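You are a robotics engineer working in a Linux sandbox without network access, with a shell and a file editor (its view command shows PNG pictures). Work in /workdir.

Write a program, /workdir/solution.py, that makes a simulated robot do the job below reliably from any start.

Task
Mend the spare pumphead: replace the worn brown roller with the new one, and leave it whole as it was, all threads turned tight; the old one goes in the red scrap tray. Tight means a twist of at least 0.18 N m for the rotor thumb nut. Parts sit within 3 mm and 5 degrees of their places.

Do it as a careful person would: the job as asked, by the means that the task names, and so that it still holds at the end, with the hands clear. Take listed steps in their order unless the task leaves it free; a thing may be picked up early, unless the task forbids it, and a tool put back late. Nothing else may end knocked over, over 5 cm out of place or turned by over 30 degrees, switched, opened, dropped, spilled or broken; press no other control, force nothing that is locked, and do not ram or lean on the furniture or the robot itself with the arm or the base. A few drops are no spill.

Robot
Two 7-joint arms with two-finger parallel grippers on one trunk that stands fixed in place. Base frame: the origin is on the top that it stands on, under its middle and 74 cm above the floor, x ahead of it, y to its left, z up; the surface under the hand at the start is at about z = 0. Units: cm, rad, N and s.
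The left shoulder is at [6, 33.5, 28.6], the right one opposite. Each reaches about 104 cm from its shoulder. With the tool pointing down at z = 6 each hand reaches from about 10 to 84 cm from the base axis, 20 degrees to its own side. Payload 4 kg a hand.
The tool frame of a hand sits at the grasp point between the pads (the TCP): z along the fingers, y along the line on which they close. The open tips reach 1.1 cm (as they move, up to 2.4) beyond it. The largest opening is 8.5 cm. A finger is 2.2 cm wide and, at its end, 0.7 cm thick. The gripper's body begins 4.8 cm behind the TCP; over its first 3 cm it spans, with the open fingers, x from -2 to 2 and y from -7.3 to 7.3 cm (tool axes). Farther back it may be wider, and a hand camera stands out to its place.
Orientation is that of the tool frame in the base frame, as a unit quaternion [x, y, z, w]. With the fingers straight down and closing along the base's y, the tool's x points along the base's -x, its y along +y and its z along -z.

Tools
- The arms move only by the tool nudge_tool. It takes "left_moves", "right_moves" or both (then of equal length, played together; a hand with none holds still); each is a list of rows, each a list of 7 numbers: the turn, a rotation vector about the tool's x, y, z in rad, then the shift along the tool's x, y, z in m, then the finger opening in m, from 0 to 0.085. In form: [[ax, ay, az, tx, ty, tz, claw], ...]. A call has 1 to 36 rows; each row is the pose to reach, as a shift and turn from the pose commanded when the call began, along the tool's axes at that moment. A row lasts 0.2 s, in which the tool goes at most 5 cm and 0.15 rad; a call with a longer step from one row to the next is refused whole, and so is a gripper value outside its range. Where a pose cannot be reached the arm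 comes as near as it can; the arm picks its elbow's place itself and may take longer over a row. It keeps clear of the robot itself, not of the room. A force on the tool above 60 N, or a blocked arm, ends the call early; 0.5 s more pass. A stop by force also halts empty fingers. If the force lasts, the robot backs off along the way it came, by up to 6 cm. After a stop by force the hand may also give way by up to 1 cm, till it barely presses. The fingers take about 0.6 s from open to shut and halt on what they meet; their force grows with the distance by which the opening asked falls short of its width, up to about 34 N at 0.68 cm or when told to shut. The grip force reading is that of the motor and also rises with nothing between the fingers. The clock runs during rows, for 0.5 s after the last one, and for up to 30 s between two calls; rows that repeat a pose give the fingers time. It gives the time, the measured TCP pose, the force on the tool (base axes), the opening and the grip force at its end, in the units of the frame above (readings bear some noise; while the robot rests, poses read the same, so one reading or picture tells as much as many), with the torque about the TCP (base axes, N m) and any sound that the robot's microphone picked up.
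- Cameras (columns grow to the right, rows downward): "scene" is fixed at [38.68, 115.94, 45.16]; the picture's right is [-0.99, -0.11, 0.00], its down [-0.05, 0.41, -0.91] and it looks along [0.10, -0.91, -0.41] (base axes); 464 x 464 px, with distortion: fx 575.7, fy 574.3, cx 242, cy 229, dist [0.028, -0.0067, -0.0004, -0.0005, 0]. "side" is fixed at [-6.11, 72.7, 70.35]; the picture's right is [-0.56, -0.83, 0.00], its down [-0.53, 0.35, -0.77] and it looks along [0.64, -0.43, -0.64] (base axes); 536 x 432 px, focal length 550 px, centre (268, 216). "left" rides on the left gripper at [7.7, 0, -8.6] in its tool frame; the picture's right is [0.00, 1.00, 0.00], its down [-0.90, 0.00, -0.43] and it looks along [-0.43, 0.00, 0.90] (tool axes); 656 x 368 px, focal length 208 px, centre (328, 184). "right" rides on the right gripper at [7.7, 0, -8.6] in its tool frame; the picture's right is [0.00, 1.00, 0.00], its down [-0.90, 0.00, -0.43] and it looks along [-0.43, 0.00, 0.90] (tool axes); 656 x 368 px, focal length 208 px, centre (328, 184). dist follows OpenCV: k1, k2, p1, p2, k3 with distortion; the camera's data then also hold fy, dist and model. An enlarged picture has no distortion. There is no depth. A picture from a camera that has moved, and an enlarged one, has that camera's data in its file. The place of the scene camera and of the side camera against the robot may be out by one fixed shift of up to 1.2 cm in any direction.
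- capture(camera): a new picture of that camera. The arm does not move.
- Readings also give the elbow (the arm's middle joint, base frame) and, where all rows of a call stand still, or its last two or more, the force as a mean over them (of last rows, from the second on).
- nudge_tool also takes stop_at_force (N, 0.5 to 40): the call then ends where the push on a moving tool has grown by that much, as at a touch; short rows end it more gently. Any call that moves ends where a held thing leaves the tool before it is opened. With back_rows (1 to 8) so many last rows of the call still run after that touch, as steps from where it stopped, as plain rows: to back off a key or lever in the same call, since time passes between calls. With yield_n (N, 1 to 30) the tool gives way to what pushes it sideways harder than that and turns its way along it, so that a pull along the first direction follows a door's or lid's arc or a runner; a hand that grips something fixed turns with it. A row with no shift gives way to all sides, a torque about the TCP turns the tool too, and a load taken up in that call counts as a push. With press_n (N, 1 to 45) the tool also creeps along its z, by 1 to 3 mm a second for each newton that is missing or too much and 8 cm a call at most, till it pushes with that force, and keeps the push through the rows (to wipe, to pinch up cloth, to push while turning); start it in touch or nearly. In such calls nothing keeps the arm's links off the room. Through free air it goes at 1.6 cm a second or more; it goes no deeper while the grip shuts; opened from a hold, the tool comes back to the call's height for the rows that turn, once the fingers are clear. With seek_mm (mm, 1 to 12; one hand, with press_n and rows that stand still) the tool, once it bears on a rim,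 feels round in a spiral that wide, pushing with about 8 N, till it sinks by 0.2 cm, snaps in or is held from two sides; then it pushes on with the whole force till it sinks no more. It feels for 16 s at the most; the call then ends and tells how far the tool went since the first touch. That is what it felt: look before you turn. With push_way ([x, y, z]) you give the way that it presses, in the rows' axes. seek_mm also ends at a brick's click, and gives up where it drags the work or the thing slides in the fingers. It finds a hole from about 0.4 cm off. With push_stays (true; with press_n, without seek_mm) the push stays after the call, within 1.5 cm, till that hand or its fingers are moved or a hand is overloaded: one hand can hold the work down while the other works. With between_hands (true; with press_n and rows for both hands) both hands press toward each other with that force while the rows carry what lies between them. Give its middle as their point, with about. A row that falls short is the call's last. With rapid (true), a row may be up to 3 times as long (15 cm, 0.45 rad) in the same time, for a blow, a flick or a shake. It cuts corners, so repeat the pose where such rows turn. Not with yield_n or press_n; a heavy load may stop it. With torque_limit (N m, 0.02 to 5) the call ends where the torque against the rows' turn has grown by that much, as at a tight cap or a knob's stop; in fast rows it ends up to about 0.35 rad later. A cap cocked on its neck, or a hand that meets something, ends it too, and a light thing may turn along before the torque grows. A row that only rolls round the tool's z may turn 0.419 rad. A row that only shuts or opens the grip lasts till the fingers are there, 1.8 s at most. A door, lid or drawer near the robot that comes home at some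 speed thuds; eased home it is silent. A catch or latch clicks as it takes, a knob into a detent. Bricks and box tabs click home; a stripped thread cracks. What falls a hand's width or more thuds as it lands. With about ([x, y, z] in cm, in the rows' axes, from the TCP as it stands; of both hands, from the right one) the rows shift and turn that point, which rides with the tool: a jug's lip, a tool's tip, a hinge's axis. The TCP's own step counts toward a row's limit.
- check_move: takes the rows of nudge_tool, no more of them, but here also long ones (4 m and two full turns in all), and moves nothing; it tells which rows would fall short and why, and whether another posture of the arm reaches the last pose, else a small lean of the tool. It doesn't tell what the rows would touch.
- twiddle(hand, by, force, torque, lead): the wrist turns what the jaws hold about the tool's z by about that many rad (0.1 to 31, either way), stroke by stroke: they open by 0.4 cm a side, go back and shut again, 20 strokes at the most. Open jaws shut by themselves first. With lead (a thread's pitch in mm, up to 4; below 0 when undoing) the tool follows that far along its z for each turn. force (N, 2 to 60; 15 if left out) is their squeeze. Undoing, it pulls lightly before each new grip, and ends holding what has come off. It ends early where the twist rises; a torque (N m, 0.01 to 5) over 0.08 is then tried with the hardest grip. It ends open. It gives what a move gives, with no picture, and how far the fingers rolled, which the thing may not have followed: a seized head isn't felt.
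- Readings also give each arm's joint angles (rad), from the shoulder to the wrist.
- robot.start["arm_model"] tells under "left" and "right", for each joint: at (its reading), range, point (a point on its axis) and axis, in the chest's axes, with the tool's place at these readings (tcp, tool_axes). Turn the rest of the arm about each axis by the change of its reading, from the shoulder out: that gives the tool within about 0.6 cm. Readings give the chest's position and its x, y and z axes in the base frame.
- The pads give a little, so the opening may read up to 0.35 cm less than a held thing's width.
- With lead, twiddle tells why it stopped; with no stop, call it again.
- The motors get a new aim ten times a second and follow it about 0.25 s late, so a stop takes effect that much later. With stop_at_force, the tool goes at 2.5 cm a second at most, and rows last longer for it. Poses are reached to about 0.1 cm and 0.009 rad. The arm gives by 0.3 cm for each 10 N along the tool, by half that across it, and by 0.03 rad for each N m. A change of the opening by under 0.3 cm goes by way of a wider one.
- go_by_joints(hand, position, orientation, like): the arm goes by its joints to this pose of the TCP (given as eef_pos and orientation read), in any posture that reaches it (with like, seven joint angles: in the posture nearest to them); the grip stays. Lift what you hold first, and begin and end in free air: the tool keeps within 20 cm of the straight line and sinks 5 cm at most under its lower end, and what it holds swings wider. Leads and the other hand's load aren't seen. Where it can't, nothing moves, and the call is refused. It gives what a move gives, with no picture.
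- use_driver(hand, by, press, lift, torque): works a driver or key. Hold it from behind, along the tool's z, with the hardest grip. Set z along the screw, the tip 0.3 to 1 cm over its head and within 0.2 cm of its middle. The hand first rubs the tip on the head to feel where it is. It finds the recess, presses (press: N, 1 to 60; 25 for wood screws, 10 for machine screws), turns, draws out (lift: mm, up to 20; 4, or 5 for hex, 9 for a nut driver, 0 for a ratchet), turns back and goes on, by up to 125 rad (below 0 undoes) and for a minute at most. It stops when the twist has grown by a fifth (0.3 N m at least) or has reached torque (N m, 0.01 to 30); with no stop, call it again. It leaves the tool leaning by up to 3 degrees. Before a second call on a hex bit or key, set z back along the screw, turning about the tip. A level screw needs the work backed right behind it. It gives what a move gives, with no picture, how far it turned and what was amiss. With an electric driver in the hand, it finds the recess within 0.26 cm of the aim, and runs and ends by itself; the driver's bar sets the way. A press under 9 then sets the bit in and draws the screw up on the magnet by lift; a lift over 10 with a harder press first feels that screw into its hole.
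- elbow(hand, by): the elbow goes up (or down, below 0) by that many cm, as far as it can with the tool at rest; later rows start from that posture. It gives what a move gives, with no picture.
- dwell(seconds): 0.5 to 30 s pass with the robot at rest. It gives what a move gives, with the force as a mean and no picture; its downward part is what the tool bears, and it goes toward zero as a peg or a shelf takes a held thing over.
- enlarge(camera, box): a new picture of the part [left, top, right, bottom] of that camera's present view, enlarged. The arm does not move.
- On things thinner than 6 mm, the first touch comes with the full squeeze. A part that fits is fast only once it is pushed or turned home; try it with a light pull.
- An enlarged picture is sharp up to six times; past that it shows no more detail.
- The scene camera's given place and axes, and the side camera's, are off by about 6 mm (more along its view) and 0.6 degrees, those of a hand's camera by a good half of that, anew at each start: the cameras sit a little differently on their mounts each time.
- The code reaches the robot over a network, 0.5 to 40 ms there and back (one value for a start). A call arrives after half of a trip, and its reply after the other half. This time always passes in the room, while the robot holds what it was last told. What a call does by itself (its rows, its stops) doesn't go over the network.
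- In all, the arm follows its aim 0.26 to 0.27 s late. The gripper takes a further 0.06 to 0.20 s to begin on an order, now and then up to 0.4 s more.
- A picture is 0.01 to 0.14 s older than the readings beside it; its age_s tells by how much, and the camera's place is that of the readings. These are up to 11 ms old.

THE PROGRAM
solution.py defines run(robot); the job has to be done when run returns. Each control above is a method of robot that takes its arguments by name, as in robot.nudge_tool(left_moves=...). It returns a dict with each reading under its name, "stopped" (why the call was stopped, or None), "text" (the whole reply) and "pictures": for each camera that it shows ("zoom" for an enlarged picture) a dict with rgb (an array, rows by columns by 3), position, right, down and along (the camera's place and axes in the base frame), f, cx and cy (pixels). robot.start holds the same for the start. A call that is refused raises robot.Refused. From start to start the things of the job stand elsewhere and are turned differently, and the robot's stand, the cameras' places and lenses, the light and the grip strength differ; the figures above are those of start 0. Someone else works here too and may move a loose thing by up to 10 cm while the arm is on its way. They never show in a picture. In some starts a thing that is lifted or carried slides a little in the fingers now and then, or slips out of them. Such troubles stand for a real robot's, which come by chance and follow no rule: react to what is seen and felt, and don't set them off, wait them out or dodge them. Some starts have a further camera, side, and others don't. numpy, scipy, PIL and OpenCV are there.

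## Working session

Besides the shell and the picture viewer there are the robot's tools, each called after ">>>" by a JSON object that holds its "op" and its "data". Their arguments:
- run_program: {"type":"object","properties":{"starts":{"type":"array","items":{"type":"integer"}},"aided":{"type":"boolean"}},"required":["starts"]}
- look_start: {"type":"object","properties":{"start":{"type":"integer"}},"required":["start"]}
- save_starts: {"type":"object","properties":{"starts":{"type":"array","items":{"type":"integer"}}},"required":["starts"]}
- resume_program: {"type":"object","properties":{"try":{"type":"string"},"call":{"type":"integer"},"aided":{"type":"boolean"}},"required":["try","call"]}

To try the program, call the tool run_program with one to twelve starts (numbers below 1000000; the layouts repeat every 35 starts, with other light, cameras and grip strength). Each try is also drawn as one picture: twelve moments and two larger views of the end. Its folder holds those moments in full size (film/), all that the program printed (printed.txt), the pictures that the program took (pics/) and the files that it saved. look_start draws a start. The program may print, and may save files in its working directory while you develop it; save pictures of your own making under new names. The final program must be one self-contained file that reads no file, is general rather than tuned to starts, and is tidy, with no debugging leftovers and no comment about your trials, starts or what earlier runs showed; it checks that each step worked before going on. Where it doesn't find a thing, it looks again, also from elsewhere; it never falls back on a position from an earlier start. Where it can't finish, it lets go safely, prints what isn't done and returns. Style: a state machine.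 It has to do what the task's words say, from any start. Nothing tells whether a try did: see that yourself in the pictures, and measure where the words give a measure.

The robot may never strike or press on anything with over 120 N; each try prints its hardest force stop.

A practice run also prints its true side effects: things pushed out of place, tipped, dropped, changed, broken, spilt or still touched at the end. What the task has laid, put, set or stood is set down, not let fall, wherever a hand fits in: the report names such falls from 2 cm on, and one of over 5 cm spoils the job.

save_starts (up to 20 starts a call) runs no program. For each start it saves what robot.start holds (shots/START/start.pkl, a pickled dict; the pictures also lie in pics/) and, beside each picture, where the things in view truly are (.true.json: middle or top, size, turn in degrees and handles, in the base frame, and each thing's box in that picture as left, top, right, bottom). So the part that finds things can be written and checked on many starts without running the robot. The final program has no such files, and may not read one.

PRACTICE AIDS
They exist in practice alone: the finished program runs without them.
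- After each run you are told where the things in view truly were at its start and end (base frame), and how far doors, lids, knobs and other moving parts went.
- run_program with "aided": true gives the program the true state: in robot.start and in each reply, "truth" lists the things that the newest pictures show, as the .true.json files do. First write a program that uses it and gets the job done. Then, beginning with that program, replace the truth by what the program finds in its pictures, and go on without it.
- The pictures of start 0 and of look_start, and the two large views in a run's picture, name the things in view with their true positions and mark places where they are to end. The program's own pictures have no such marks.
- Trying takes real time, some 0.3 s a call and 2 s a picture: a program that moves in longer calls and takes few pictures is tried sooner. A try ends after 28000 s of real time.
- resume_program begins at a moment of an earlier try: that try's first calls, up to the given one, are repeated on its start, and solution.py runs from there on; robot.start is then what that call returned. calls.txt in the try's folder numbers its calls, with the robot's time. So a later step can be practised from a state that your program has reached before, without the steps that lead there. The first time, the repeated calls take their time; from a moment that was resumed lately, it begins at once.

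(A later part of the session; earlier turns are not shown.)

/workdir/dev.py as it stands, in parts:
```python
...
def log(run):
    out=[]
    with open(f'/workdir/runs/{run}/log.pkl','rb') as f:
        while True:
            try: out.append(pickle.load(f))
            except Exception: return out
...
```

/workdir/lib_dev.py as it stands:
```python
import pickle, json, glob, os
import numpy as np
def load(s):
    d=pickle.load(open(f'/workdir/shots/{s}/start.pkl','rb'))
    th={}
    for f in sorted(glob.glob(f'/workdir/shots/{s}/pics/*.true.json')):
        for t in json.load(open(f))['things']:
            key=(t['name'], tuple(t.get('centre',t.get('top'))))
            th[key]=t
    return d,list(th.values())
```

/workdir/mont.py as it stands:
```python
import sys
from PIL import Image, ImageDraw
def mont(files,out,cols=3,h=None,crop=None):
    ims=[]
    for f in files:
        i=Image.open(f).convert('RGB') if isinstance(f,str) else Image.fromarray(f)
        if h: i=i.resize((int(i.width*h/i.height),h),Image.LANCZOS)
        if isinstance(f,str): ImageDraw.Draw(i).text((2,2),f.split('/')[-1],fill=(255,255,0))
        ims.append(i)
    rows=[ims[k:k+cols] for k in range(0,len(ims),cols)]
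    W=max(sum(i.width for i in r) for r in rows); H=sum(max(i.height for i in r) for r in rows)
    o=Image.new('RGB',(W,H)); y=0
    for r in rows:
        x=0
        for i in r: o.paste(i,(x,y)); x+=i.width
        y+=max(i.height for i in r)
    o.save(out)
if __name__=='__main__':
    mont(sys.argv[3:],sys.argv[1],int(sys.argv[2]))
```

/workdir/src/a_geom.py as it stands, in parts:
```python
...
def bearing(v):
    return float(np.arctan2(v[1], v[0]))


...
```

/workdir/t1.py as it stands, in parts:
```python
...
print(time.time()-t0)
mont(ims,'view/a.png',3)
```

>>> {"op": "run_program", "data": {"starts": [1,2,3,4,6,7,8,9,10,15,20,23], "aided": true}}

```text
start 1: the program ran to its end; ended at 681 s after 291 calls; force stops 0; side effects: none; picture: runs/013_start1/film.png
truly, at the start (base frame, cm): spare pumphead middle [30.5, 34.2, 4.2], turned -172.0 degrees; new roller middle [23.8, 45.4, 1.2], turned 15.0 degrees; white roller middle [28.9, 32.9, 4.7], turned -172.0 degrees; white roller middle [32.5, 33.4, 4.7], turned -172.0 degrees; rotor disc middle [30.5, 34.2, 6.3], turned -172.0 degrees; brass collar middle [30.5, 34.2, 7.2], turned -172.0 degrees; rotor thumb nut middle [30.5, 34.2, 8.6], turned -172.0 degrees; clear rotor cover middle [30.5, 34.2, 7.6], turned -172.0 degrees; worn brown roller middle [30.2, 36.3, 4.7], turned -172.0 degrees; red scrap tray top [44.5, 62.6, 0.4], turned -160.0 degrees; red scrap tray middle [44.5, 62.6, 1.4], turned -160.0 degrees; green spares tray middle [15.4, 17.9, 0.6], turned -116.0 degrees; flow frame middle [59.7, 45.0, -14.6], turned -135.0 degrees
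truly, at the end (base frame, cm): spare pumphead middle [30.5, 34.2, 4.2], turned -172.0 degrees; new roller middle [30.2, 36.3, 4.7], turned 178.0 degrees; white roller middle [28.8, 32.9, 4.7], turned -172.0 degrees; white roller middle [32.4, 33.4, 4.7], turned -172.0 degrees; rotor disc middle [30.4, 34.2, 6.3], turned -172.0 degrees; brass collar middle [30.4, 34.2, 7.2], turned -172.0 degrees; rotor thumb nut middle [30.5, 34.2, 8.6], turned -108.0 degrees; clear rotor cover middle [30.5, 34.2, 7.6], turned -172.0 degrees; worn brown roller middle [44.6, 62.4, 1.6], turned -142.0 degrees; red scrap tray top [44.5, 62.6, 0.4], turned -160.0 degrees
cover: set aside
thumb nut: set aside
collar: set aside
disc: set aside
worn roller: put in the scrap tray
new roller: mounted
disc: mounted
collar: mounted
thumb nut: mounted
cover: mounted
The pumphead is mended.
real 1058 cpu 20

start 2: the program ran to its end; ended at 677 s after 290 calls; force stops 0; side effects: none; picture: runs/013_start2/film.png
truly, at the start (base frame, cm): spare pumphead middle [37.4, 32.3, 4.2], turned -157.0 degrees; new roller middle [14.8, 17.1, 1.6], turned -74.0 degrees; white roller middle [36.1, 30.7, 4.7], turned -157.0 degrees; white roller middle [39.5, 32.1, 4.7], turned -157.0 degrees; rotor disc middle [37.4, 32.3, 6.3], turned -157.0 degrees; brass collar middle [37.4, 32.3, 7.2], turned -157.0 degrees; rotor thumb nut middle [37.4, 32.3, 8.6], turned -157.0 degrees; clear rotor cover middle [37.4, 32.3, 7.6], turned -157.0 degrees; worn brown roller middle [36.6, 34.3, 4.7], turned -157.0 degrees; red scrap tray top [53.8, 51.7, 0.4], turned -141.0 degrees; red scrap tray middle [53.8, 51.7, 1.4], turned -141.0 degrees; green spares tray middle [16.6, 18.1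, 0.6], turned -103.0 degrees
truly, at the end (base frame, cm): spare pumphead middle [37.4, 32.3, 4.2], turned -157.0 degrees; new roller middle [36.6, 34.3, 4.7], turned -57.0 degrees; white roller middle [36.2, 30.7, 4.7], turned -157.0 degrees; white roller middle [39.5, 32.1, 4.7], turned -157.0 degrees; rotor disc middle [37.5, 32.3, 6.3], turned -157.0 degrees; brass collar middle [37.4, 32.3, 7.2], turned -158.0 degrees; rotor thumb nut middle [37.4, 32.3, 8.6], turned 123.0 degrees; clear rotor cover middle [37.4, 32.3, 7.6], turned -157.0 degrees; worn brown roller middle [53.9, 51.4, 1.6], turned -142.0 degrees; red scrap tray top [53.8, 51.7, 0.4], turned -141.0 degrees
cover: set aside
thumb nut: set aside
collar: set aside
disc: set aside
worn roller: put in the scrap tray
new roller: mounted
disc: mounted
collar: mounted
thumb nut: mounted
cover: mounted
The pumphead is mended.
real 998 cpu 21

start 3: the program ran to its end; ended at 654 s after 274 calls; force stops 0; side effects: none; picture: runs/013_start3/film.png
truly, at the start (base frame, cm): spare pumphead middle [49.0, -34.7, 4.2], turned -174.0 degrees; new roller middle [33.8, -26.4, 1.2], turned 78.0 degrees; white roller middle [47.3, -36.0, 4.7], turned -174.0 degrees; white roller middle [50.9, -35.6, 4.7], turned -174.0 degrees; rotor disc middle [49.0, -34.7, 6.3], turned -174.0 degrees; brass collar middle [49.0, -34.7, 7.2], turned -174.0 degrees; rotor thumb nut middle [49.0, -34.7, 8.6], turned -174.0 degrees; clear rotor cover middle [49.0, -34.7, 7.6], turned -174.0 degrees; worn brown roller middle [48.8, -32.7, 4.7], turned -174.0 degrees; red scrap tray top [61.6, -52.2, 0.4], turned 104.0 degrees; green spares tray middle [35.1, -12.1, 0.6], turned 126.0 degrees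; red scrap tray middle [61.6, -52.2, 1.4], turned 104.0 degrees
truly, at the end (base frame, cm): spare pumphead middle [48.9, -34.7, 4.2], turned -174.0 degrees; new roller middle [48.7, -32.7, 4.7], turned -132.0 degrees; white roller middle [47.2, -36.0, 4.7], turned -174.0 degrees; white roller middle [50.8, -35.6, 4.7], turned -174.0 degrees; rotor disc middle [48.9, -34.8, 6.3], turned -174.0 degrees; brass collar middle [48.9, -34.8, 7.2], turned 140.0 degrees; rotor thumb nut middle [48.9, -34.7, 8.6], turned 39.0 degrees; clear rotor cover middle [48.9, -34.7, 7.6], turned -174.0 degrees; worn brown roller middle [61.7, -52.2, 1.6], turned 171.0 degrees; red scrap tray top [61.6, -52.2, 0.4], turned 104.0 degrees
cover: set aside
thumb nut: set aside
collar: set aside
disc: set aside
worn roller: put in the scrap tray
new roller: mounted
disc: mounted
collar: mounted
thumb nut: mounted
cover: mounted
The pumphead is mended.
real 1060 cpu 20

start 4: the program ran to its end; ended at 379 s after 170 calls; force stops 0; side effects: none; picture: runs/013_start4/film.png
truly, at the start (base frame, cm): spare pumphead middle [40.1, -40.2, 4.2], turned 70.0 degrees; new roller middle [42.2, -3.2, 1.2], turned -8.0 degrees; white roller middle [39.8, -38.2, 4.7], turned 70.0 degrees; white roller middle [38.5, -41.6, 4.7], turned 70.0 degrees; rotor disc middle [40.1, -40.2, 6.3], turned 70.0 degrees; brass collar middle [40.1, -40.2, 7.2], turned 70.0 degrees; rotor thumb nut middle [40.1, -40.2, 8.6], turned 70.0 degrees; clear rotor cover middle [40.1, -40.2, 7.6], turned 70.0 degrees; worn brown roller middle [42.1, -40.9, 4.7], turned 70.0 degrees; red scrap tray top [65.2, -47.8, 0.4], turned 156.0 degrees; red scrap tray middle [65.2, -47.8, 1.4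], turned 156.0 degrees; green spares tray middle [28.6, -17.7, 0.6], turned 108.0 degrees
truly, at the end (base frame, cm): spare pumphead middle [40.1, -40.2, 4.2], turned 70.0 degrees; new roller middle [42.2, -3.2, 1.2], turned -8.0 degrees; white roller middle [39.8, -38.2, 4.7], turned 70.0 degrees; white roller middle [38.5, -41.6, 4.7], turned 70.0 degrees; rotor disc middle [40.1, -40.2, 6.3], turned 70.0 degrees; brass collar middle [40.1, -40.2, 7.2], turned 70.0 degrees; rotor thumb nut middle [43.0, -23.5, 0.9], turned 127.0 degrees; clear rotor cover middle [36.5, -60.4, 4.6], turned 41.0 degrees; worn brown roller middle [42.1, -40.9, 4.7], turned 70.0 degrees; red scrap tray top [65.2, -47.8, 0.4], turned 156.0 degrees
cover: set aside
thumb nut: set aside
carry: the collar has left the fingers
hunt: the collar is nowhere to be seen
hunt: the collar is nowhere to be seen
Not done: the collar is not set aside.
Not done: the disc is not set aside.
Not done: the worn roller is not put in the scrap tray.
Not done: the new roller is not mounted.
Not done: the disc is not mounted.
Not done: the collar is not mounted.
Not done: the thumb nut is not mounted.
Not done: the cover is not mounted.
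real 673 cpu 20

start 6: the program ran to its end; ended at 702 s after 312 calls; force stops 0; side effects: none; picture: runs/013_start6/film.png
truly, at the start (base frame, cm): spare pumphead middle [45.8, 30.7, 4.2], turned -169.0 degrees; new roller middle [25.0, 22.0, 1.2], turned 79.0 degrees; white roller middle [44.2, 29.4, 4.7], turned -169.0 degrees; white roller middle [47.8, 30.0, 4.7], turned -169.0 degrees; rotor disc middle [45.8, 30.7, 6.3], turned -169.0 degrees; brass collar middle [45.8, 30.7, 7.2], turned -169.0 degrees; rotor thumb nut middle [45.8, 30.7, 8.6], turned -169.0 degrees; clear rotor cover middle [45.8, 30.7, 7.6], turned -169.0 degrees; worn brown roller middle [45.4, 32.8, 4.7], turned -169.0 degrees; red scrap tray top [51.4, 53.3, 0.4], turned -102.0 degrees; red scrap tray middle [51.4, 53.3, 1.4], turned -102.0 degrees; green spares tray middle [17.4, 14.7, 0.6], turned -128.0 degrees
truly, at the end (base frame, cm): spare pumphead middle [45.8, 30.7, 4.2], turned -169.0 degrees; new roller middle [45.4, 32.8, 4.7], turned 107.0 degrees; white roller middle [44.2, 29.4, 4.7], turned -169.0 degrees; white roller middle [47.7, 30.0, 4.7], turned -169.0 degrees; rotor disc middle [45.7, 30.7, 6.3], turned -49.0 degrees; brass collar middle [45.8, 30.8, 7.2], turned -169.0 degrees; rotor thumb nut middle [45.8, 30.7, 8.6], turned -148.0 degrees; clear rotor cover middle [45.8, 30.7, 7.6], turned -167.0 degrees; worn brown roller middle [51.6, 53.1, 1.6], turned -139.0 degrees; red scrap tray top [51.4, 53.3, 0.4], turned -102.0 degrees
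cover: set aside
thumb nut: set aside
collar: set aside
disc: set aside
worn roller: put in the scrap tray
new roller: mounted
mount: the left hand did not get to its place (stopped in row 10 (left hand): the held thing left the tool; the commanded pose is now the measured one)
disc: mounted
collar: mounted
thumb nut: mounted
mount: the left hand did not get to its place (stopped in row 8 (left hand): the held thing left the tool; the commanded pose is now the measured one)
cover: mounted
The pumphead is mended.
real 1078 cpu 22

start 7: the program ran to its end; ended at 744 s after 294 calls; force stops 0; side effects: none; picture: runs/013_start7/film.png
truly, at the start (base frame, cm): spare pumphead middle [46.4, -35.0, 4.2], turned 151.0 degrees; new roller middle [34.3, -26.8, 1.2], turned 4.0 degrees; white roller middle [44.3, -35.0, 4.7], turned 151.0 degrees; white roller middle [47.4, -36.8, 4.7], turned 151.0 degrees; rotor disc middle [46.4, -35.0, 6.3], turned 151.0 degrees; brass collar middle [46.4, -35.0, 7.2], turned 151.0 degrees; rotor thumb nut middle [46.4, -35.0, 8.6], turned 151.0 degrees; clear rotor cover middle [46.4, -35.0, 7.6], turned 151.0 degrees; worn brown roller middle [47.4, -33.2, 4.7], turned 151.0 degrees; red scrap tray top [59.2, -50.8, 0.4], turned 169.0 degrees; green spares tray middle [29.7, -17.6, 0.6], turned 150.0 degrees; red scrap tray middle [59.2, -50.8, 1.4], turned 169.0 degrees
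truly, at the end (base frame, cm): spare pumphead middle [46.4, -34.9, 4.2], turned 151.0 degrees; new roller middle [47.4, -33.1, 4.7], turned -40.0 degrees; white roller middle [44.2, -35.0, 4.7], turned 152.0 degrees; white roller middle [47.5, -36.7, 4.7], turned 151.0 degrees; rotor disc middle [46.4, -34.9, 6.3], turned 151.0 degrees; brass collar middle [46.3, -34.9, 7.2], turned 152.0 degrees; rotor thumb nut middle [46.4, -34.9, 8.6], turned -151.0 degrees; clear rotor cover middle [46.4, -34.9, 7.6], turned 145.0 degrees; worn brown roller middle [59.4, -50.9, 1.6], turned 136.0 degrees; red scrap tray top [59.2, -50.8, 0.4], turned 169.0 degrees
cover: set aside
thumb nut: set aside
collar: set aside
disc: set aside
worn roller: put in the scrap tray
new roller: mounted
disc: mounted
collar: mounted
thumb nut: mounted
mount: the cover does not go home
cover: mounted
The pumphead is mended.
real 1163 cpu 19

start 8: the program ran to its end; ended at 652 s after 262 calls; force stops 0; side effects: none; picture: runs/013_start8/film.png
truly, at the start (base frame, cm): spare pumphead middle [44.2, -34.9, 4.2], turned 123.0 degrees; new roller middle [45.2, -8.9, 1.2], turned -162.0 degrees; white roller middle [42.3, -33.9, 4.7], turned 123.0 degrees; white roller middle [44.3, -37.0, 4.7], turned 123.0 degrees; rotor disc middle [44.2, -34.9, 6.3], turned 123.0 degrees; brass collar middle [44.2, -34.9, 7.2], turned 123.0 degrees; rotor thumb nut middle [44.2, -34.9, 8.6], turned 123.0 degrees; clear rotor cover middle [44.2, -34.9, 7.6], turned 123.0 degrees; worn brown roller middle [45.9, -33.8, 4.7], turned 123.0 degrees; red scrap tray top [60.4, -49.2, 0.4], turned 150.0 degrees; green spares tray middle [37.1, -19.2, 0.6], turned 125.0 degrees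; red scrap tray middle [60.4, -49.2, 1.4], turned 150.0 degrees
truly, at the end (base frame, cm): spare pumphead middle [44.2, -34.9, 4.2], turned 123.0 degrees; new roller middle [46.0, -33.7, 4.7], turned 167.0 degrees; white roller middle [42.3, -33.9, 4.7], turned 123.0 degrees; white roller middle [44.3, -37.0, 4.7], turned 123.0 degrees; rotor disc middle [44.2, -34.9, 6.3], turned 123.0 degrees; brass collar middle [44.1, -34.9, 7.2], turned 123.0 degrees; rotor thumb nut middle [44.2, -34.9, 8.6], turned -93.0 degrees; clear rotor cover middle [44.2, -34.8, 7.7], turned 115.0 degrees; worn brown roller middle [60.8, -49.3, 1.6], turned 108.0 degrees; red scrap tray top [60.4, -49.2, 0.4], turned 150.0 degrees
cover: set aside
thumb nut: set aside
collar: set aside
disc: set aside
worn roller: put in the scrap tray
new roller: mounted
disc: mounted
collar: mounted
thumb nut: mounted
cover: mounted
The pumphead is mended.
real 1076 cpu 19

start 9: the program ran to its end; ended at 372 s after 175 calls; force stops 0; side effects: none; picture: runs/013_start9/film.png
truly, at the start (base frame, cm): spare pumphead middle [32.8, -33.1, 4.2], turned 74.0 degrees; new roller middle [36.5, -17.9, 1.2], turned 85.0 degrees; white roller middle [32.3, -31.1, 4.7], turned 74.0 degrees; white roller middle [31.3, -34.6, 4.7], turned 74.0 degrees; rotor disc middle [32.8, -33.1, 6.3], turned 74.0 degrees; brass collar middle [32.8, -33.1, 7.2], turned 74.0 degrees; rotor thumb nut middle [32.8, -33.1, 8.6], turned 74.0 degrees; clear rotor cover middle [32.8, -33.1, 7.6], turned 74.0 degrees; worn brown roller middle [34.8, -33.7, 4.7], turned 74.0 degrees; red scrap tray top [51.7, -19.9, 0.4], turned -8.0 degrees; red scrap tray middle [51.7, -19.9, 1.4],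 turned -8.0 degrees; green spares tray middle [27.4, -3.6, 0.6], turned 106.0 degrees
truly, at the end (base frame, cm): spare pumphead middle [32.8, -33.1, 4.2], turned 74.0 degrees; new roller middle [36.5, -17.9, 1.2], turned 85.0 degrees; white roller middle [32.3, -31.1, 4.7], turned 74.0 degrees; white roller middle [31.3, -34.6, 4.7], turned 74.0 degrees; rotor disc middle [32.8, -33.1, 6.3], turned 74.0 degrees; brass collar middle [32.8, -33.1, 7.2], turned 75.0 degrees; rotor thumb nut middle [49.4, -36.8, 0.9], turned -45.0 degrees; clear rotor cover middle [36.1, -53.2, 4.6], turned 45.0 degrees; worn brown roller middle [34.8, -33.7, 4.7], turned 74.0 degrees; red scrap tray top [51.7, -19.9, 0.4], turned -8.0 degrees
cover: set aside
thumb nut: set aside
carry: the collar has left the fingers
hunt: the collar is nowhere to be seen
hunt: the collar is nowhere to be seen
Not done: the collar is not set aside.
Not done: the disc is not set aside.
Not done: the worn roller is not put in the scrap tray.
Not done: the new roller is not mounted.
Not done: the disc is not mounted.
Not done: the collar is not mounted.
Not done: the thumb nut is not mounted.
Not done: the cover is not mounted.
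real 663 cpu 20

start 10: the program ran to its end; ended at 653 s after 276 calls; force stops 0; side effects: none; picture: runs/013_start10/film.png
truly, at the start (base frame, cm): spare pumphead middle [50.2, -23.3, 4.2], turned 86.0 degrees; new roller middle [54.0, -3.5, 1.2], turned 94.0 degrees; white roller middle [49.2, -21.4, 4.7], turned 86.0 degrees; white roller middle [49.0, -25.0, 4.7], turned 86.0 degrees; rotor disc middle [50.2, -23.3, 6.3], turned 86.0 degrees; brass collar middle [50.2, -23.3, 7.2], turned 86.0 degrees; rotor thumb nut middle [50.2, -23.3, 8.6], turned 86.0 degrees; clear rotor cover middle [50.2, -23.3, 7.6], turned 86.0 degrees; worn brown roller middle [52.3, -23.4, 4.7], turned 86.0 degrees; red scrap tray top [64.8, -34.7, 0.4], turned 159.0 degrees; green spares tray middle [34.2, -4.8, 0.6], turned 152.0 degrees; red scrap tray middle [64.8, -34.7, 1.4], turned 159.0 degrees
truly, at the end (base frame, cm): spare pumphead middle [50.2, -23.3, 4.2], turned 86.0 degrees; new roller middle [52.2, -23.5, 4.7], turned 79.0 degrees; white roller middle [49.2, -21.5, 4.7], turned 86.0 degrees; white roller middle [49.0, -25.0, 4.7], turned 86.0 degrees; rotor disc middle [50.1, -23.3, 6.3], turned 86.0 degrees; brass collar middle [50.2, -23.3, 7.2], turned 79.0 degrees; rotor thumb nut middle [50.2, -23.3, 8.6], turned -93.0 degrees; clear rotor cover middle [50.2, -23.3, 7.6], turned 86.0 degrees; worn brown roller middle [65.5, -34.9, 1.6], turned 71.0 degrees; red scrap tray top [64.8, -34.7, 0.4], turned 159.0 degrees
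cover: set aside
thumb nut: set aside
collar: set aside
disc: set aside
worn roller: put in the scrap tray
new roller: mounted
disc: mounted
collar: mounted
thumb nut: mounted
cover: mounted
The pumphead is mended.
real 1053 cpu 18

start 15: the program ran to its end; ended at 674 s after 270 calls; force stops 0; side effects: none; picture: runs/013_start15/film.png
truly, at the start (base frame, cm): spare pumphead middle [40.6, -17.1, 4.2], turned 76.0 degrees; new roller middle [16.1, -2.0, 1.2], turned 22.0 degrees; white roller middle [40.0, -15.1, 4.7], turned 76.0 degrees; white roller middle [39.1, -18.7, 4.7], turned 76.0 degrees; rotor disc middle [40.6, -17.1, 6.3], turned 76.0 degrees; brass collar middle [40.6, -17.1, 7.2], turned 76.0 degrees; rotor thumb nut middle [40.6, -17.1, 8.6], turned 76.0 degrees; clear rotor cover middle [40.6, -17.1, 7.6], turned 76.0 degrees; worn brown roller middle [42.6, -17.6, 4.7], turned 76.0 degrees; red scrap tray top [57.3, -39.6, 0.4], turned 145.0 degrees; red scrap tray middle [57.3, -39.6, 1.4], turned 145.0 degrees; green spares tray middle [24.3, -6.0, 0.6], turned 135.0 degrees
truly, at the end (base frame, cm): spare pumphead middle [40.6, -17.1, 4.2], turned 76.0 degrees; new roller middle [42.6, -17.6, 4.7], turned 34.0 degrees; white roller middle [40.0, -15.1, 4.7], turned 76.0 degrees; white roller middle [39.1, -18.7, 4.7], turned 76.0 degrees; rotor disc middle [40.6, -17.2, 6.3], turned 76.0 degrees; brass collar middle [40.6, -17.1, 7.2], turned 79.0 degrees; rotor thumb nut middle [40.6, -17.1, 8.6], turned 166.0 degrees; clear rotor cover middle [40.6, -17.1, 7.7], turned 76.0 degrees; worn brown roller middle [57.7, -40.0, 1.6], turned 46.0 degrees; red scrap tray top [57.3, -39.6, 0.4], turned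 145.0 degrees
cover: set aside
thumb nut: set aside
collar: set aside
disc: set aside
worn roller: put in the scrap tray
new roller: mounted
disc: mounted
collar: mounted
thumb nut: mounted
cover: mounted
The pumphead is mended.
real 1048 cpu 19

start 20: the program ran to its end; ended at 357 s after 157 calls; force stops 0; side effects: none; picture: runs/013_start20/film.png
truly, at the start (base frame, cm): spare pumphead middle [21.7, 2.8, 4.2], turned 78.0 degrees; new roller middle [20.6, 26.4, 1.2], turned -89.0 degrees; white roller middle [21.1, 4.8, 4.7], turned 78.0 degrees; white roller middle [20.3, 1.2, 4.7], turned 78.0 degrees; rotor disc middle [21.7, 2.8, 6.3], turned 78.0 degrees; brass collar middle [21.7, 2.8, 7.2], turned 78.0 degrees; rotor thumb nut middle [21.7, 2.8, 8.6], turned 78.0 degrees; clear rotor cover middle [21.7, 2.8, 7.6], turned 78.0 degrees; worn brown roller middle [23.8, 2.3, 4.7], turned 78.0 degrees; red scrap tray top [26.9, -28.9, 0.4], turned 117.0 degrees; green spares tray middle [30.8, 19.6, 0.6], turned 91.0 degrees; red scrap tray middle [26.9, -28.9, 1.4], turned 117.0 degrees
truly, at the end (base frame, cm): spare pumphead middle [21.7, 2.8, 4.2], turned 78.0 degrees; new roller middle [20.6, 26.4, 1.2], turned -89.0 degrees; white roller middle [21.1, 4.8, 4.7], turned 78.0 degrees; white roller middle [20.3, 1.2, 4.7], turned 78.0 degrees; rotor disc middle [36.9, -0.4, 0.3], turned 78.0 degrees; brass collar middle [37.9, 7.0, 0.6], turned 94.0 degrees; rotor thumb nut middle [18.1, -14.0, 0.9], turned 80.0 degrees; clear rotor cover middle [36.4, -11.9, 4.6], turned 78.0 degrees; worn brown roller middle [27.0, -29.0, 1.6], turned 65.0 degrees; red scrap tray top [26.9, -28.9, 0.4], turned 117.0 degrees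; red scrap tray middle [26.9, -28.9, 1.4], turned 117.0 degrees
cover: set aside
thumb nut: set aside
collar: set aside
disc: set aside
worn roller: put in the scrap tray
reach_loose: the left hand did not get to its place (it fell short)
reach_loose: the left hand did not get to its place (it fell short)
reach_loose: the left hand did not get to its place (it fell short)
reach_loose: the left hand did not get to its place (it fell short)
reach_loose: the left hand did not get to its place (it fell short)
reach_loose: the left hand did not get to its place (it fell short)
reach_loose: the left hand did not get to its place (it fell short)
reach_loose: the left hand did not get to its place (it fell short)
Not done: the new roller is not mounted.
Not done: the disc is not mounted.
Not done: the collar is not mounted.
Not done: the thumb nut is not mounted.
Not done: the cover is not mounted.
give_up: the left hand did not get to its place (it fell short)
real 682 cpu 14

start 23: the program ran to its end; ended at 695 s after 291 calls; force stops 0; side effects: none; picture: runs/013_start23/film.png
truly, at the start (base frame, cm): spare pumphead middle [30.7, 32.7, 4.2], turned -119.0 degrees; new roller middle [11.9, 21.5, 1.6], turned 15.0 degrees; white roller middle [30.7, 30.6, 4.7], turned -119.0 degrees; white roller middle [32.5, 33.7, 4.7], turned -119.0 degrees; rotor disc middle [30.7, 32.7, 6.3], turned -119.0 degrees; brass collar middle [30.7, 32.7, 7.2], turned -119.0 degrees; rotor thumb nut middle [30.7, 32.7, 8.6], turned -119.0 degrees; clear rotor cover middle [30.7, 32.7, 7.6], turned -119.0 degrees; worn brown roller middle [28.9, 33.7, 4.7], turned -119.0 degrees; red scrap tray top [40.3, 47.3, 0.4], turned -104.0 degrees; red scrap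 tray middle [40.3, 47.3, 1.4], turned -104.0 degrees; green spares tray middle [10.3, 18.1, 0.6], turned -164.0 degrees
truly, at the end (base frame, cm): spare pumphead middle [30.7, 32.6, 4.2], turned -119.0 degrees; new roller middle [28.9, 33.6, 4.7], turned -75.0 degrees; white roller middle [30.7, 30.5, 4.7], turned -119.0 degrees; white roller middle [32.4, 33.7, 4.7], turned -119.0 degrees; rotor disc middle [30.6, 32.6, 6.3], turned -119.0 degrees; brass collar middle [30.7, 32.6, 7.2], turned -119.0 degrees; rotor thumb nut middle [30.7, 32.6, 8.6], turned -110.0 degrees; clear rotor cover middle [30.7, 32.6, 7.6], turned -120.0 degrees; worn brown roller middle [39.6, 47.2, 1.6], turned -104.0 degrees; red scrap tray top [40.3, 47.3, 0.4], turned -104.0 degrees
cover: set aside
thumb nut: set aside
collar: set aside
disc: set aside
worn roller: put in the scrap tray
new roller: mounted
disc: mounted
collar: mounted
thumb nut: mounted
cover: mounted
The pumphead is mended.
real 1071 cpu 19
```

```bash
cd /workdir && for s in 4 9; do grep -n -A9 "reach_mounted collar" runs/013_start$s/notes.txt | cut -c1-200 | head -11; echo; done; grep -A8 "reach_loose new" runs/013_start20/notes.txt | cut -c1-200 | head -12; echo; grep -B3 -A12 "left the tool;" runs/013_start6/notes.txt | cut -c1-170; echo;  grep -B12 -A14 "does not go home" runs/013_start7/notes.txt | cut -c1-250
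```

```text
43:  77  262.4 == reach_mounted collar right
44-  79  265.1    head [-0.04 -0.05  0.    0.    0.   -0.  ]
45-  80  265.1    choose right [ 40.14 -40.35   9.25  -1.61   0.  ] polar [34.92  1.75] clear 0.33
46-  86  271.8 == lift collar right
47-  87  274.0   nudge_tool {'stop_at_force': 15} [40.22, -40.35, 11.81] F [-0.3, -0.7, -0.3] w 0.00 j7 1.55  stopped in row 8 (right hand): the held thing left the tool
48-  87  274.0 == recover collar right
49-  90  278.6 == hunt collar right
50- 128  320.5 !! Trouble('the collar is nowhere to be seen')
51- 128  320.5 == recover collar right
52- 130  322.9 == hunt collar right

45:  81  256.4 == reach_mounted collar right
46-  83  259.0    head [-0.01 -0.07  0.    0.    0.   -0.  ]
47-  84  259.0    choose right [ 32.73 -33.29   9.25  -1.49   0.  ] polar [26.74  1.66] clear 0.33
48-  90  265.9 == lift collar right
49-  91  268.4   nudge_tool {'stop_at_force': 15} [32.78, -33.25, 12.11] F [0.3, 0.4, 0.1] w 0.00 j7 1.45  stopped in row 8 (right hand): the held thing left the tool
50-  91  268.4 == recover collar right
51-  94  272.8 == hunt collar right
52- 132  314.7 !! Trouble('the collar is nowhere to be seen')
53- 132  314.7 == recover collar right
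54- 134  317.2 == hunt collar right

 134  331.1 == reach_loose new roller left
 135  335.0 !! Trouble('the left hand did not get to its place (it fell short)')
 135  335.0 == recover new roller left
 137  337.3 == reach_loose new roller left
 138  338.1 !! Trouble('the left hand did not get to its place (it fell short)')
 138  338.1 == recover new roller left
 140  340.1 == reach_loose new roller left
 141  341.0 !! Trouble('the left hand did not get to its place (it fell short)')
 141  341.0 == recover new roller left
 143  343.2 == reach_loose new roller left
 144  344.1 !! Trouble('the left hand did not get to its place (it fell short)')
 144  344.1 == recover new roller left

 181  394.4 == mount disc left
 182  394.4    choose left [45.78 30.65  8.18 -1.37 -0.  ] polar [39.83  1.83] clear 0.45
 183  397.1   nudge_tool {} [46.66, 30.21, 16.09] F [0.5, -0.8, 0.5] w 0.00 j7 -2.29  stopped in row 10 (left hand): the held thing left the tool
 183  397.1 !! Trouble('the left hand did not get to its place (stopped in row 10 (left hand): the held thing left the tool; the commanded pose is now the measured one)')
 183  397.1 == recover disc left
 185  399.6 == hunt disc left
 189  400.8    judge disc 15 [92.34 16.77 -0.    0.    0.    0.79] 0.19 d 
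 190  400.8    judge disc 15 [55.37 31.7   0.    0.    0.   -0.07] 0.95 d 
 190  400.8 == reach_loose disc left
 191  400.8    choose left [55.37 31.7   2.1   3.07  0.  ] polar [49.37 -0.05] clear -0.07
 193  408.1   elbow {'by': 15} [55.38, 31.64, 15.92] F [0.2, -0.4, -1.1] w 7.99 j7 -0.12  
 194  408.1    judge disc 15 [55.42 31.63  0.    0.    0.   -0.07] 0.93 d 
 197  411.4    judge disc 15 [55.43 31.66  0.    0.    0.   -0.07] 0.94 d 
 200  416.6 == lift disc left
 200  416.6 == mount disc left
 201  416.6    choose left [45.77 30.69  8.13  4.9  -0.  ] polar [39.82  1.82] clear 0.43
--
 282  665.3 == mount cover left
 283  665.3    choose left [45.73 30.81 12.71  1.86  0.  ] polar [39.77 -1.23] clear 1.45
 284  667.3   nudge_tool {} [59.19, 32.51, 21.72] F [0.4, -0.6, 0.3] w 0.00 j7 0.97  stopped in row 8 (left hand): the held thing left the tool
 284  667.3 !! Trouble('the left hand did not get to its place (stopped in row 8 (left hand): the held thing left the tool; the commanded pose is now the measured one)')
 284  667.3 == recover cover left
 286  669.6 == hunt cover left
 290  670.3    judge cover 1 [68.7  34.37  0.    0.    0.    0.  ] 1.00 d [-0.08 -0.18  0.    0.    0.    0.  ]
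 290  670.3    judge cover 20 [76.65 40.7   1.4   0.91 -1.24  0.  ] 0.28 d 
 290  670.3 == reach_loose cover left
 291  670.3    choose left [68.7  34.37  9.7   1.85  0.  ] polar [62.69 -1.31] clear 12.75
 293  672.6    judge cover 1 [68.77 34.37 -0.    0.    0.    0.  ] 1.00 d [ 0.07 -0.   -0.    0.    0.    0.  ]
 296  674.6    judge cover 1 [68.76 34.32  0.    0.    0.    0.  ] 0.95 d [-0.01 -0.05  0.    0.    0.    0.  ]
 299  678.9 == lift cover left
 299  678.9 == mount cover left
 300  678.9    choose left [45.7  30.82 12.71  2.05  0.  ] polar [39.74 -1.04] clear 1.45
 302  681.7    head [-0.03  0.08  0.    0.    0.   -0.  ]

 265  633.8 == lift cover right
 265  633.8 == mount cover right
 266  633.8    choose right [ 46.32 -35.1   12.66   1.82   0.  ] polar [40.36 -1.26] clear 1.43
 268  636.5    head [-0.09 -0.05  0.    0.    0.    0.01]
 269  636.5    judge cover 1 [-0.27 -0.01 -9.66 -0.   -0.   -2.33] 0.57 d [-0.28 -0.01 -0.    0.    0.    0.  ]
 269  636.5    judge cover 14 [ 0.19  0.07 -9.96 -0.   -0.03 -2.33] 0.82 d 
 269  636.5    hold [-0.27 -0.01 -9.66 -0.   -0.   -2.33] w 2.74
 274  642.0   nudge_tool {'stop_at_force': 3} [46.27, -34.8, 14.11] F [0.0, 0.8, 1.3] w 2.74 j7 -1.04  stopped in row 4 (right hand): touch
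 275  645.9   nudge_tool {'press_n': 8, 'seek_mm': 3} [46.39, -35.18, 13.14] F [0.8, -1.0, -0.1] w 2.74 j7 -1.01  stopped in row 4 (right hand): it sank and bears again, or is held from two sides
 276  656.0   nudge_tool {'press_n': 8, 'seek_mm': 3} [46.38, -35.16, 13.11] F [0.0, -1.0, 0.2] w 2.74 j7 -1.03  stopped in row 4 (right hand): it sank and bears again, or is held from two sides
 277  673.2   nudge_tool {'press_n': 8, 'seek_mm': 5} [46.38, -35.14, 13.04] F [-5.2, 4.8, 9.1] w 2.74 j7 -1.03  
 278  689.9   nudge_tool {'press_n': 8, 'seek_mm': 5} [46.42, -35.12, 12.96] F [-6.8, -2.9, 5.3] w 2.74 j7 -0.98  
 278  689.9 !! Trouble('the cover does not go home')
 278  689.9 == recover cover right
 280  695.0 == mount cover right
 281  695.0    choose right [ 46.24 -34.84  12.66   1.82   0.  ] polar [40.27 -1.27] clear 1.39
 283  695.7    head [0.01 0.05 0.   0.   0.   0.01]
 284  695.7    judge cover 1 [-0.16  0.08 -9.67 -0.   -0.   -2.33] 0.69 d [ 0.11  0.09 -0.01  0.   -0.    0.  ]
 284  695.7    judge cover 14 [ 1.05  0.06 -9.58 -0.   -0.16 -2.33] 0.81 d 
 284  695.7    hold [-0.16  0.08 -9.67 -0.   -0.   -2.33] w 2.74
 289  702.7   nudge_tool {'stop_at_force': 3} [46.4, -35.14, 12.96] F [0.7, -3.7, -1.1] w 2.74 j7 -1.02  stopped in row 12 (right hand): touch
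 290  719.8   nudge_tool {'press_n': 8, 'seek_mm': 3} [46.36, -35.13, 12.91] F [4.6, -8.3, 6.2] w 2.74 j7 -1.06  
 291  736.5   nudge_tool {'press_n': 8, 'seek_mm': 3} [46.36, -35.14, 12.86] F [-0.8, -1.9, 7.6] w 2.74 j7 -1.08  
 294  740.4    judge cover 1 [ 46.31 -35.13   3.07   0.     0.    -0.51] 0.95 d [-0.01 -0.02  0.07  0.    0.    0.  ]
 294  740.4    seated True
 294  740.4 == finish  right
```

```bash
cd /workdir && for s in 1 2 3 6 7 8 10 15 23; do echo "start $s: $(grep -c '==' runs/013_start$s/notes.txt) states, seeks $(grep -c seek_mm runs/013_start$s/notes.txt)"; grep " hold " runs/013_start$s/notes.txt | awk '{$1="";$2="";$3="";print}' | tr -s ' ' | tr '\n' ';' | cut -c1-700; echo; done
```

```text
start 1: 40 states, seeks 2
 [-0.13 -0.09 -9.81 -0. 0. -3.04] w 2.78; [-0.03 -0.05 -2.69 0. -0. -1.12] w 2.62; [-0.19 -0.04 -2.67 0. 0. 1.36] w 2.13; [-0.05 -0.03 -2.09 0. -0. 3.14] w 5.56; [ 0.02 -0.1 -3.52 0. 0. 3.14] w 2.01; [-0.15 -0.05 -3.53 0. 0.2 1.17] w 1.95; [-0.07 0.11 -3.43 -0. -0. 1.17] w 1.98; [-0.1 0.09 -2.15 0. 0. 0. ] w 5.54; [ 0.02 0.06 -2.69 -0. 0. -1.57] w 2.22; [-0.01 -0.05 -2.71 0.01 0. 2.2 ] w 2.57; [ 0.16 0.09 -9.67 0. -0. -1.92] w 2.81;

start 2: 40 states, seeks 1
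 [-0.11 0.12 -9.77 0.01 0. 1.96] w 2.80; [-0. 0.06 -2.69 0. 0. -0.87] w 2.60; [-0.18 0.03 -2.62 -0. 0.01 1.7 ] w 2.16; [-0.14 0.03 -2.15 0.01 0. -2.1 ] w 5.57; [-0.07 -0.01 -3.51 0. -0. 3.14] w 1.97; [ 0.27 -0.38 -3.29 -0.01 0.03 -0.14] w 1.99; [ 0.04 0.07 -3.47 0.01 0. 1.43] w 1.98; [-0.02 0.08 -2.16 0. 0.01 -2.1 ] w 5.56; [-0.03 0.09 -2.63 -0.01 0.01 2.62] w 2.19; [ 0.07 0.03 -2.74 -0. -0. 0.13] w 2.61; [-0.06 -0.1 -9.67 -0.01 0. -1.51] w 2.78;

start 3: 39 states, seeks 1
 [-0.04 -0.06 -9.68 0. -0. -2.99] w 2.76; [-0.11 0.11 -2.69 -0. 0. -0.5 ] w 2.55; [ 0.07 0.08 -2.66 0. -0. 1.42] w 2.15; [-0.11 0.13 -2.13 0. -0. 3.14] w 5.57; [-0.1 0.08 -3.4 0. 0. 3.14] w 2.02; [-0.09 -0.1 -3.41 0. -0. 1.2 ] w 1.95; [-0.01 -0.11 -2.44 0. -0.01 0.03] w 5.51; [ 0.11 -0.1 -2.64 -0. 0. -1.28] w 2.19; [ 0. 0.17 -2.71 0. -0. 3.07] w 2.53; [-0.04 -0.08 -9.71 -0. 0. -1.41] w 2.75;

start 6: 49 states, seeks 1
 [-0.05 -0.02 -9.64 -0. -0. -2.9 ] w 2.79; [ 0.03 0.09 -2.69 0. 0.01 -0.66] w 2.59; [ 0.34 0.06 -2.67 -0. -0. 1.45] w 2.16; [-0.07 -0.05 -2.06 0.01 -0. -3.14] w 5.55; [ 0.06 -0.05 -3.54 0. -0. 3.14] w 2.00; [-0.06 0.02 -3.6 -0. 0.01 1.88] w 1.95; [ 0.04 0.05 -2.14 0. -0. -3.14] w 5.59; [ 0.03 -0.02 -2.73 -0. 0.01 1.31] w 2.12; [-0.05 0.02 -2.71 -0. -0. -0.45] w 2.54; [-0.17 0. -9.71 -0. -0. -1.85] w 2.83;

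start 7: 39 states, seeks 9
 [-0.12 0.14 -9.85 0. 0. 2.68] w 2.75; [-0.13 -0.12 -2.5 0. 0.01 -0.67] w 2.57; [-0.18 -0.08 -2.58 -0. -0. 1.02] w 2.21; [ 0.01 -0.01 -2.12 -0. 0. -3.15] w 5.57; [-0.05 0.05 -3.5 0. 0. -3.14] w 1.97; [ 0.13 -0.04 -3.49 -0.01 0. 1.29] w 1.96; [-0.12 -0.04 -2.12 0. -0.01 -3.14] w 5.53; [-0.03 0. -2.7 -0. 0. 1.56] w 2.22; [-0.03 -0.12 -2.23 -0. -0.02 0.24] w 2.50; [-0.27 -0.01 -9.66 -0. -0. -2.33] w 2.74; [-0.16 0.08 -9.67 -0. -0. -2.33] w 2.74;

start 8: 37 states, seeks 3
 [ 0.02 0.09 -9.68 0. -0.01 -2.51] w 2.82; [ 0.01 -0.11 -2.7 0. 0. -0.66] w 2.59; [ 0.02 -0.12 -2.7 -0. -0. 2.06] w 2.21; [-0.13 -0.1 -2.19 0. 0. 2.1 ] w 5.56; [ 0.1 0.01 -3.41 -0. -0. 3.14] w 1.98; [ 0.05 -0.03 -3.53 -0. 0. 2.04] w 1.92; [-0.14 0.04 -2.05 0. -0. -2.1 ] w 5.58; [-0.05 0.07 -2.59 0. -0. -2.09] w 2.19; [ 0.05 -0.12 -2.66 -0.01 -0. 1.52] w 2.61; [ 0.14 0.09 -9.7 -0. -0. -1.2 ] w 2.79;

start 10: 39 states, seeks 1
 [-0. -0.07 -9.69 -0. -0.01 2.86] w 2.81; [-0.01 0.12 -2.68 -0. 0.01 -0.75] w 2.53; [ 0.07 0.12 -2.6 -0. 0. 1.01] w 2.19; [-0.18 0.13 -2.22 0.01 -0. 1.05] w 5.57; [-0.03 -0.05 -3.56 0. 0. 3.14] w 1.98; [-0.08 -0.07 -3.63 0. 0. 2.94] w 1.94; [ 0.15 -0.11 -2.13 -0. -0. -2.09] w 5.55; [-0.13 -0.06 -2.67 -0. 0. -2.09] w 2.15; [-0.07 0.15 -2.67 0. 0. 2.42] w 2.51; [-0.04 -0.11 -9.64 0. 0. -1.85] w 2.83;

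start 15: 37 states, seeks 3
 [-0.17 -0.05 -9.87 -0. 0. 2.47] w 2.81; [-0.05 0.11 -2.69 0. 0. -1.15] w 2.56; [-0.21 0.05 -2.72 0. -0.01 0.7 ] w 2.16; [ 0.09 0.09 -2.04 0. 0. 1.04] w 5.56; [-0.1 -0.06 -3.52 -0. 0. 3.14] w 1.98; [ 0.06 -0.06 -3.46 0. 0. -2.64] w 1.96; [ 0.06 -0.02 -2.07 0.01 -0. -3.14] w 5.56; [-0.14 0.03 -2.54 0. 0. 2.09] w 2.19; [-0.04 0.08 -2.53 -0. -0.01 0.24] w 2.61; [-0.01 -0.14 -9.57 -0. -0. -2.59] w 2.80;

start 23: 40 states, seeks 3
 [-0.02 -0.1 -9.7 -0.01 -0. 2.64] w 2.75; [-0.12 -0.07 -2.63 0. 0.01 -1.05] w 2.58; [-0.06 -0.04 -2.64 -0. 0. 0.98] w 2.19; [ 0.01 -0.07 -2.17 0. -0.01 2.09] w 5.57; [-0.08 -0.02 -3.45 0. 0. 0. ] w 2.02; [ 0.13 -0.44 -3.66 0. 0.02 3.14] w 1.91; [-0.01 -0.05 -3.53 -0. -0. 2.09] w 1.90; [ 0.05 -0. -2.15 -0. 0. -2.1 ] w 5.58; [-0.01 -0.04 -2.6 -0. -0. -3.13] w 2.20; [ 0.02 -0.04 -2.69 0. -0. 1.31] w 2.52; [ 0.04 -0.03 -9.69 -0. 0. -2.52] w 2.81;
```

```bash
cd /workdir && cat > t7.py <<'EOF'
from dev import *
L=log('013_start20')
for i in list(range(122,141)):
    n,k,r=L[i]
    if 'left_eef_pos' in r: print(i,n,len(k.get('left_moves',[])),np.array(k.get('left_moves',[[0]])[-1]),r['left_eef_pos'],r['left_joint angles'],r['left_elbow'])
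print(L[134][2]['text'][-400:])
print(L[137][2]['text'][-400:])
L=log('013_start1'); print(L[8][0],L[8][2].keys())
EOF
python t7.py | cut -c1-420; grep -c elbow runs/013*/notes.txt | tr '\n' ' '
```

```text
122 nudge_tool 2 [0. 0. 0. 0. 0. 0. 0.] [23.81, 2.27, 6.99] [1.326, 0.52, 0.38, 2.142, -0.358, 0.545, -0.476] [11.69, 12.53, 65.19]
123 nudge_tool 10 [ 0.    0.    0.   -0.   -0.   -0.04  0.  ] [23.79, 2.19, 10.98] [1.374, 0.429, 0.435, 2.103, -0.286, 0.667, -0.541] [10.13, 15.73, 66.58]
125 nudge_tool 12 [-0.001 -0.     0.262  0.1    0.312 -0.05   0.   ] [27.14, -30.26, 16.04] [1.358, 1.016, 0.365, 0.698, -0.307, 1.466, -0.658] [14.34, -1.82, 50.57]
128 nudge_tool 3 [-0.002 -0.002 -0.005 -0.007 -0.011  0.091  0.   ] [26.97, -29.06, 6.96] [1.368, 1.049, 0.335, 0.93, -0.316, 1.199, -0.614] [13.94, -2.59, 49.42]
129 nudge_tool 5 [ 0.     0.     0.     0.    -0.     0.023  0.   ] [27.06, -28.95, 4.59] [1.367, 1.075, 0.326, 0.953, -0.319, 1.152, -0.607] [13.91, -3.23, 48.45]
130 nudge_tool 15 [ 0.     0.     0.     0.    -0.     0.017  0.   ] [27.04, -29.07, 3.91] [1.367, 1.087, 0.325, 0.949, -0.319, 1.143, -0.609] [14.16, -3.65, 48.15]
131 nudge_tool 2 [0.    0.    0.    0.    0.    0.    0.034] [27.08, -28.98, 3.89] [1.365, 1.086, 0.325, 0.953, -0.319, 1.141, -0.607] [14.36, -3.4, 47.88]
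132 nudge_tool 9 [ 0.     0.     0.    -0.     0.    -0.04   0.034] [27.05, -29.11, 7.91] [1.365, 1.04, 0.328, 0.918, -0.305, 1.22, -0.621] [13.87, -2.62, 49.85]
134 nudge_tool 22 [ 0.005 -0.006  2.055 -0.101 -0.421 -0.382  0.034] [28.25, -27.43, 24.88] [1.482, 0.998, 1.033, 0.653, -0.82, 1.745, -0.382] [10.17, -2.5, 50.85]
135 nudge_tool 2 [0.    0.    0.    0.    0.    0.    0.034] [28.23, -27.44, 24.84] [1.482, 0.998, 1.033, 0.651, -0.82, 1.745, -0.382] [9.89, -2.5, 50.96]
136 nudge_tool 2 [0.    0.    0.    0.    0.    0.    0.048] [28.23, -27.44, 24.84] [1.482, 0.998, 1.033, 0.651, -0.82, 1.745, -0.382] [9.89, -2.5, 50.96]
137 nudge_tool 20 [ 0.002  0.003  2.462 -0.206 -0.444 -0.26   0.048] [28.23, -27.44, 24.84] [1.482, 0.998, 1.033, 0.651, -0.82, 1.745, -0.382] [9.89, -2.5, 50.96]
138 nudge_tool 2 [0.    0.    0.    0.    0.    0.    0.048] [28.23, -27.44, 24.84] [1.482, 0.998, 1.033, 0.651, -0.82, 1.745, -0.382] [9.89, -2.5, 50.96]
139 nudge_tool 2 [0.    0.    0.    0.    0.    0.    0.062] [28.23, -27.44, 24.84] [1.482, 0.998, 1.033, 0.651, -0.82, 1.745, -0.382] [9.89, -2.5, 50.96]
140 nudge_tool 20 [ 0.005  0.003  2.462 -0.206 -0.444 -0.26   0.062] [28.23, -27.44, 24.84] [1.482, 0.998, 1.033, 0.651, -0.82, 1.745, -0.382] [9.89, -2.5, 50.96]
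0.0, -0.002]
right_ft_force: [-0.6, -0.1, -0.4]
right_torque: [0.01, -0.01, 0.01]
right_gripper_width: 8.52
right_gripper_force: 0.0
right_joint angles: [-0.951, 0.154, -1.381, 1.159, 0.159, 1.951, 2.435]
right_elbow: [8.39, -38.35, 70.3]
left joints allow a turn about the tool's z of: [0.0, -2.618]
chest position: [0.0, -0.02, 28.59]
chest axes: [[1.0, 0.0, 0.0], [0.0, 1.0, 0.0], [0.0, 0.0, 1.0]]
0.0, -0.002]
right_ft_force: [-0.1, -0.6, 0.0]
right_torque: [-0.02, -0.01, 0.02]
right_gripper_width: 8.52
right_gripper_force: 0.1
right_joint angles: [-0.949, 0.154, -1.381, 1.159, 0.159, 1.951, 2.435]
right_elbow: [8.39, -38.35, 70.3]
left joints allow a turn about the tool's z of: [0.0, -2.618]
chest position: [0.0, -0.02, 28.59]
chest axes: [[1.0, 0.0, 0.0], [0.0, 1.0, 0.0], [0.0, 0.0, 1.0]]
enlarge dict_keys(['stopped', 'text', '4.18 times; it has an f, cx and cy of its own', 'truth', 'pictures'])
runs/013_start1/notes.txt:2 runs/013_start10/notes.txt:0 runs/013_start15/notes.txt:0 runs/013_start2/notes.txt:1 runs/013_start20/notes.txt:0 runs/013_start23/notes.txt:1 runs/013_start3/notes.txt:0 runs/013_start4/notes.txt:1 runs/013_start6/notes.txt:4 runs/013_start7/notes.txt:0 runs/013_start8/notes.txt:0 runs/013_start9/notes.txt:4 
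```

```bash
cd /workdir && cat > t7.py <<'EOF'
from dev import *
from lib_dev import load
ims=[]
for s in range(35):
    st=pickle.load(open(f'shots/{s}/start.pkl','rb'))
    im=cv2.resize(np.asarray(st['pictures']['scene']['rgb']),(200,200),interpolation=cv2.INTER_AREA).copy()
    cv2.putText(im,str(s),(3,18),0,0.6,(255,0,0),2); ims.append(im)
    az=[round(bearing(np.array(st[h+'_eef_pos'])[:2]-(6,y)),1) for h,y in(('left',33),('right',-33))]
    print(s,az,end='; ')
mont(ims,'view/a.png',7)
EOF
python t7.py
```

```text
0 [0.6, 0.9]; 1 [0.4, 0.9]; 2 [0.5, 0.8]; 3 [-0.8, -0.6]; 4 [-0.8, -0.4]; 5 [-0.7, -0.4]; 6 [0.6, 0.9]; 7 [-0.8, -0.6]; 8 [-0.7, -0.6]; 9 [-0.7, -0.4]; 10 [-0.6, -0.4]; 11 [-0.4, 0.2]; 12 [-0.9, -0.6]; 13 [-0.7, -0.5]; 14 [-0.7, -0.3]; 15 [-0.7, -0.6]; 16 [-0.7, -0.5]; 17 [-0.9, -0.3]; 18 [-0.7, -0.3]; 19 [-0.5, -0.3]; 20 [-0.4, 0.2]; 21 [-0.9, -0.7]; 22 [-0.7, -0.4]; 23 [0.6, 0.8]; 24 [-0.7, -0.3]; 25 [-0.2, 0.3]; 26 [-0.7, -0.6]; 27 [-0.5, -0.1]; 28 [-0.7, -0.7]; 29 [-0.5, -0.3]; 30 [-0.5, -0.2]; 31 [-0.7, -0.3]; 32 [-0.6, -0.3]; 33 [-0.5, -0.3]; 34 [-0.5, -0.0]; 
```

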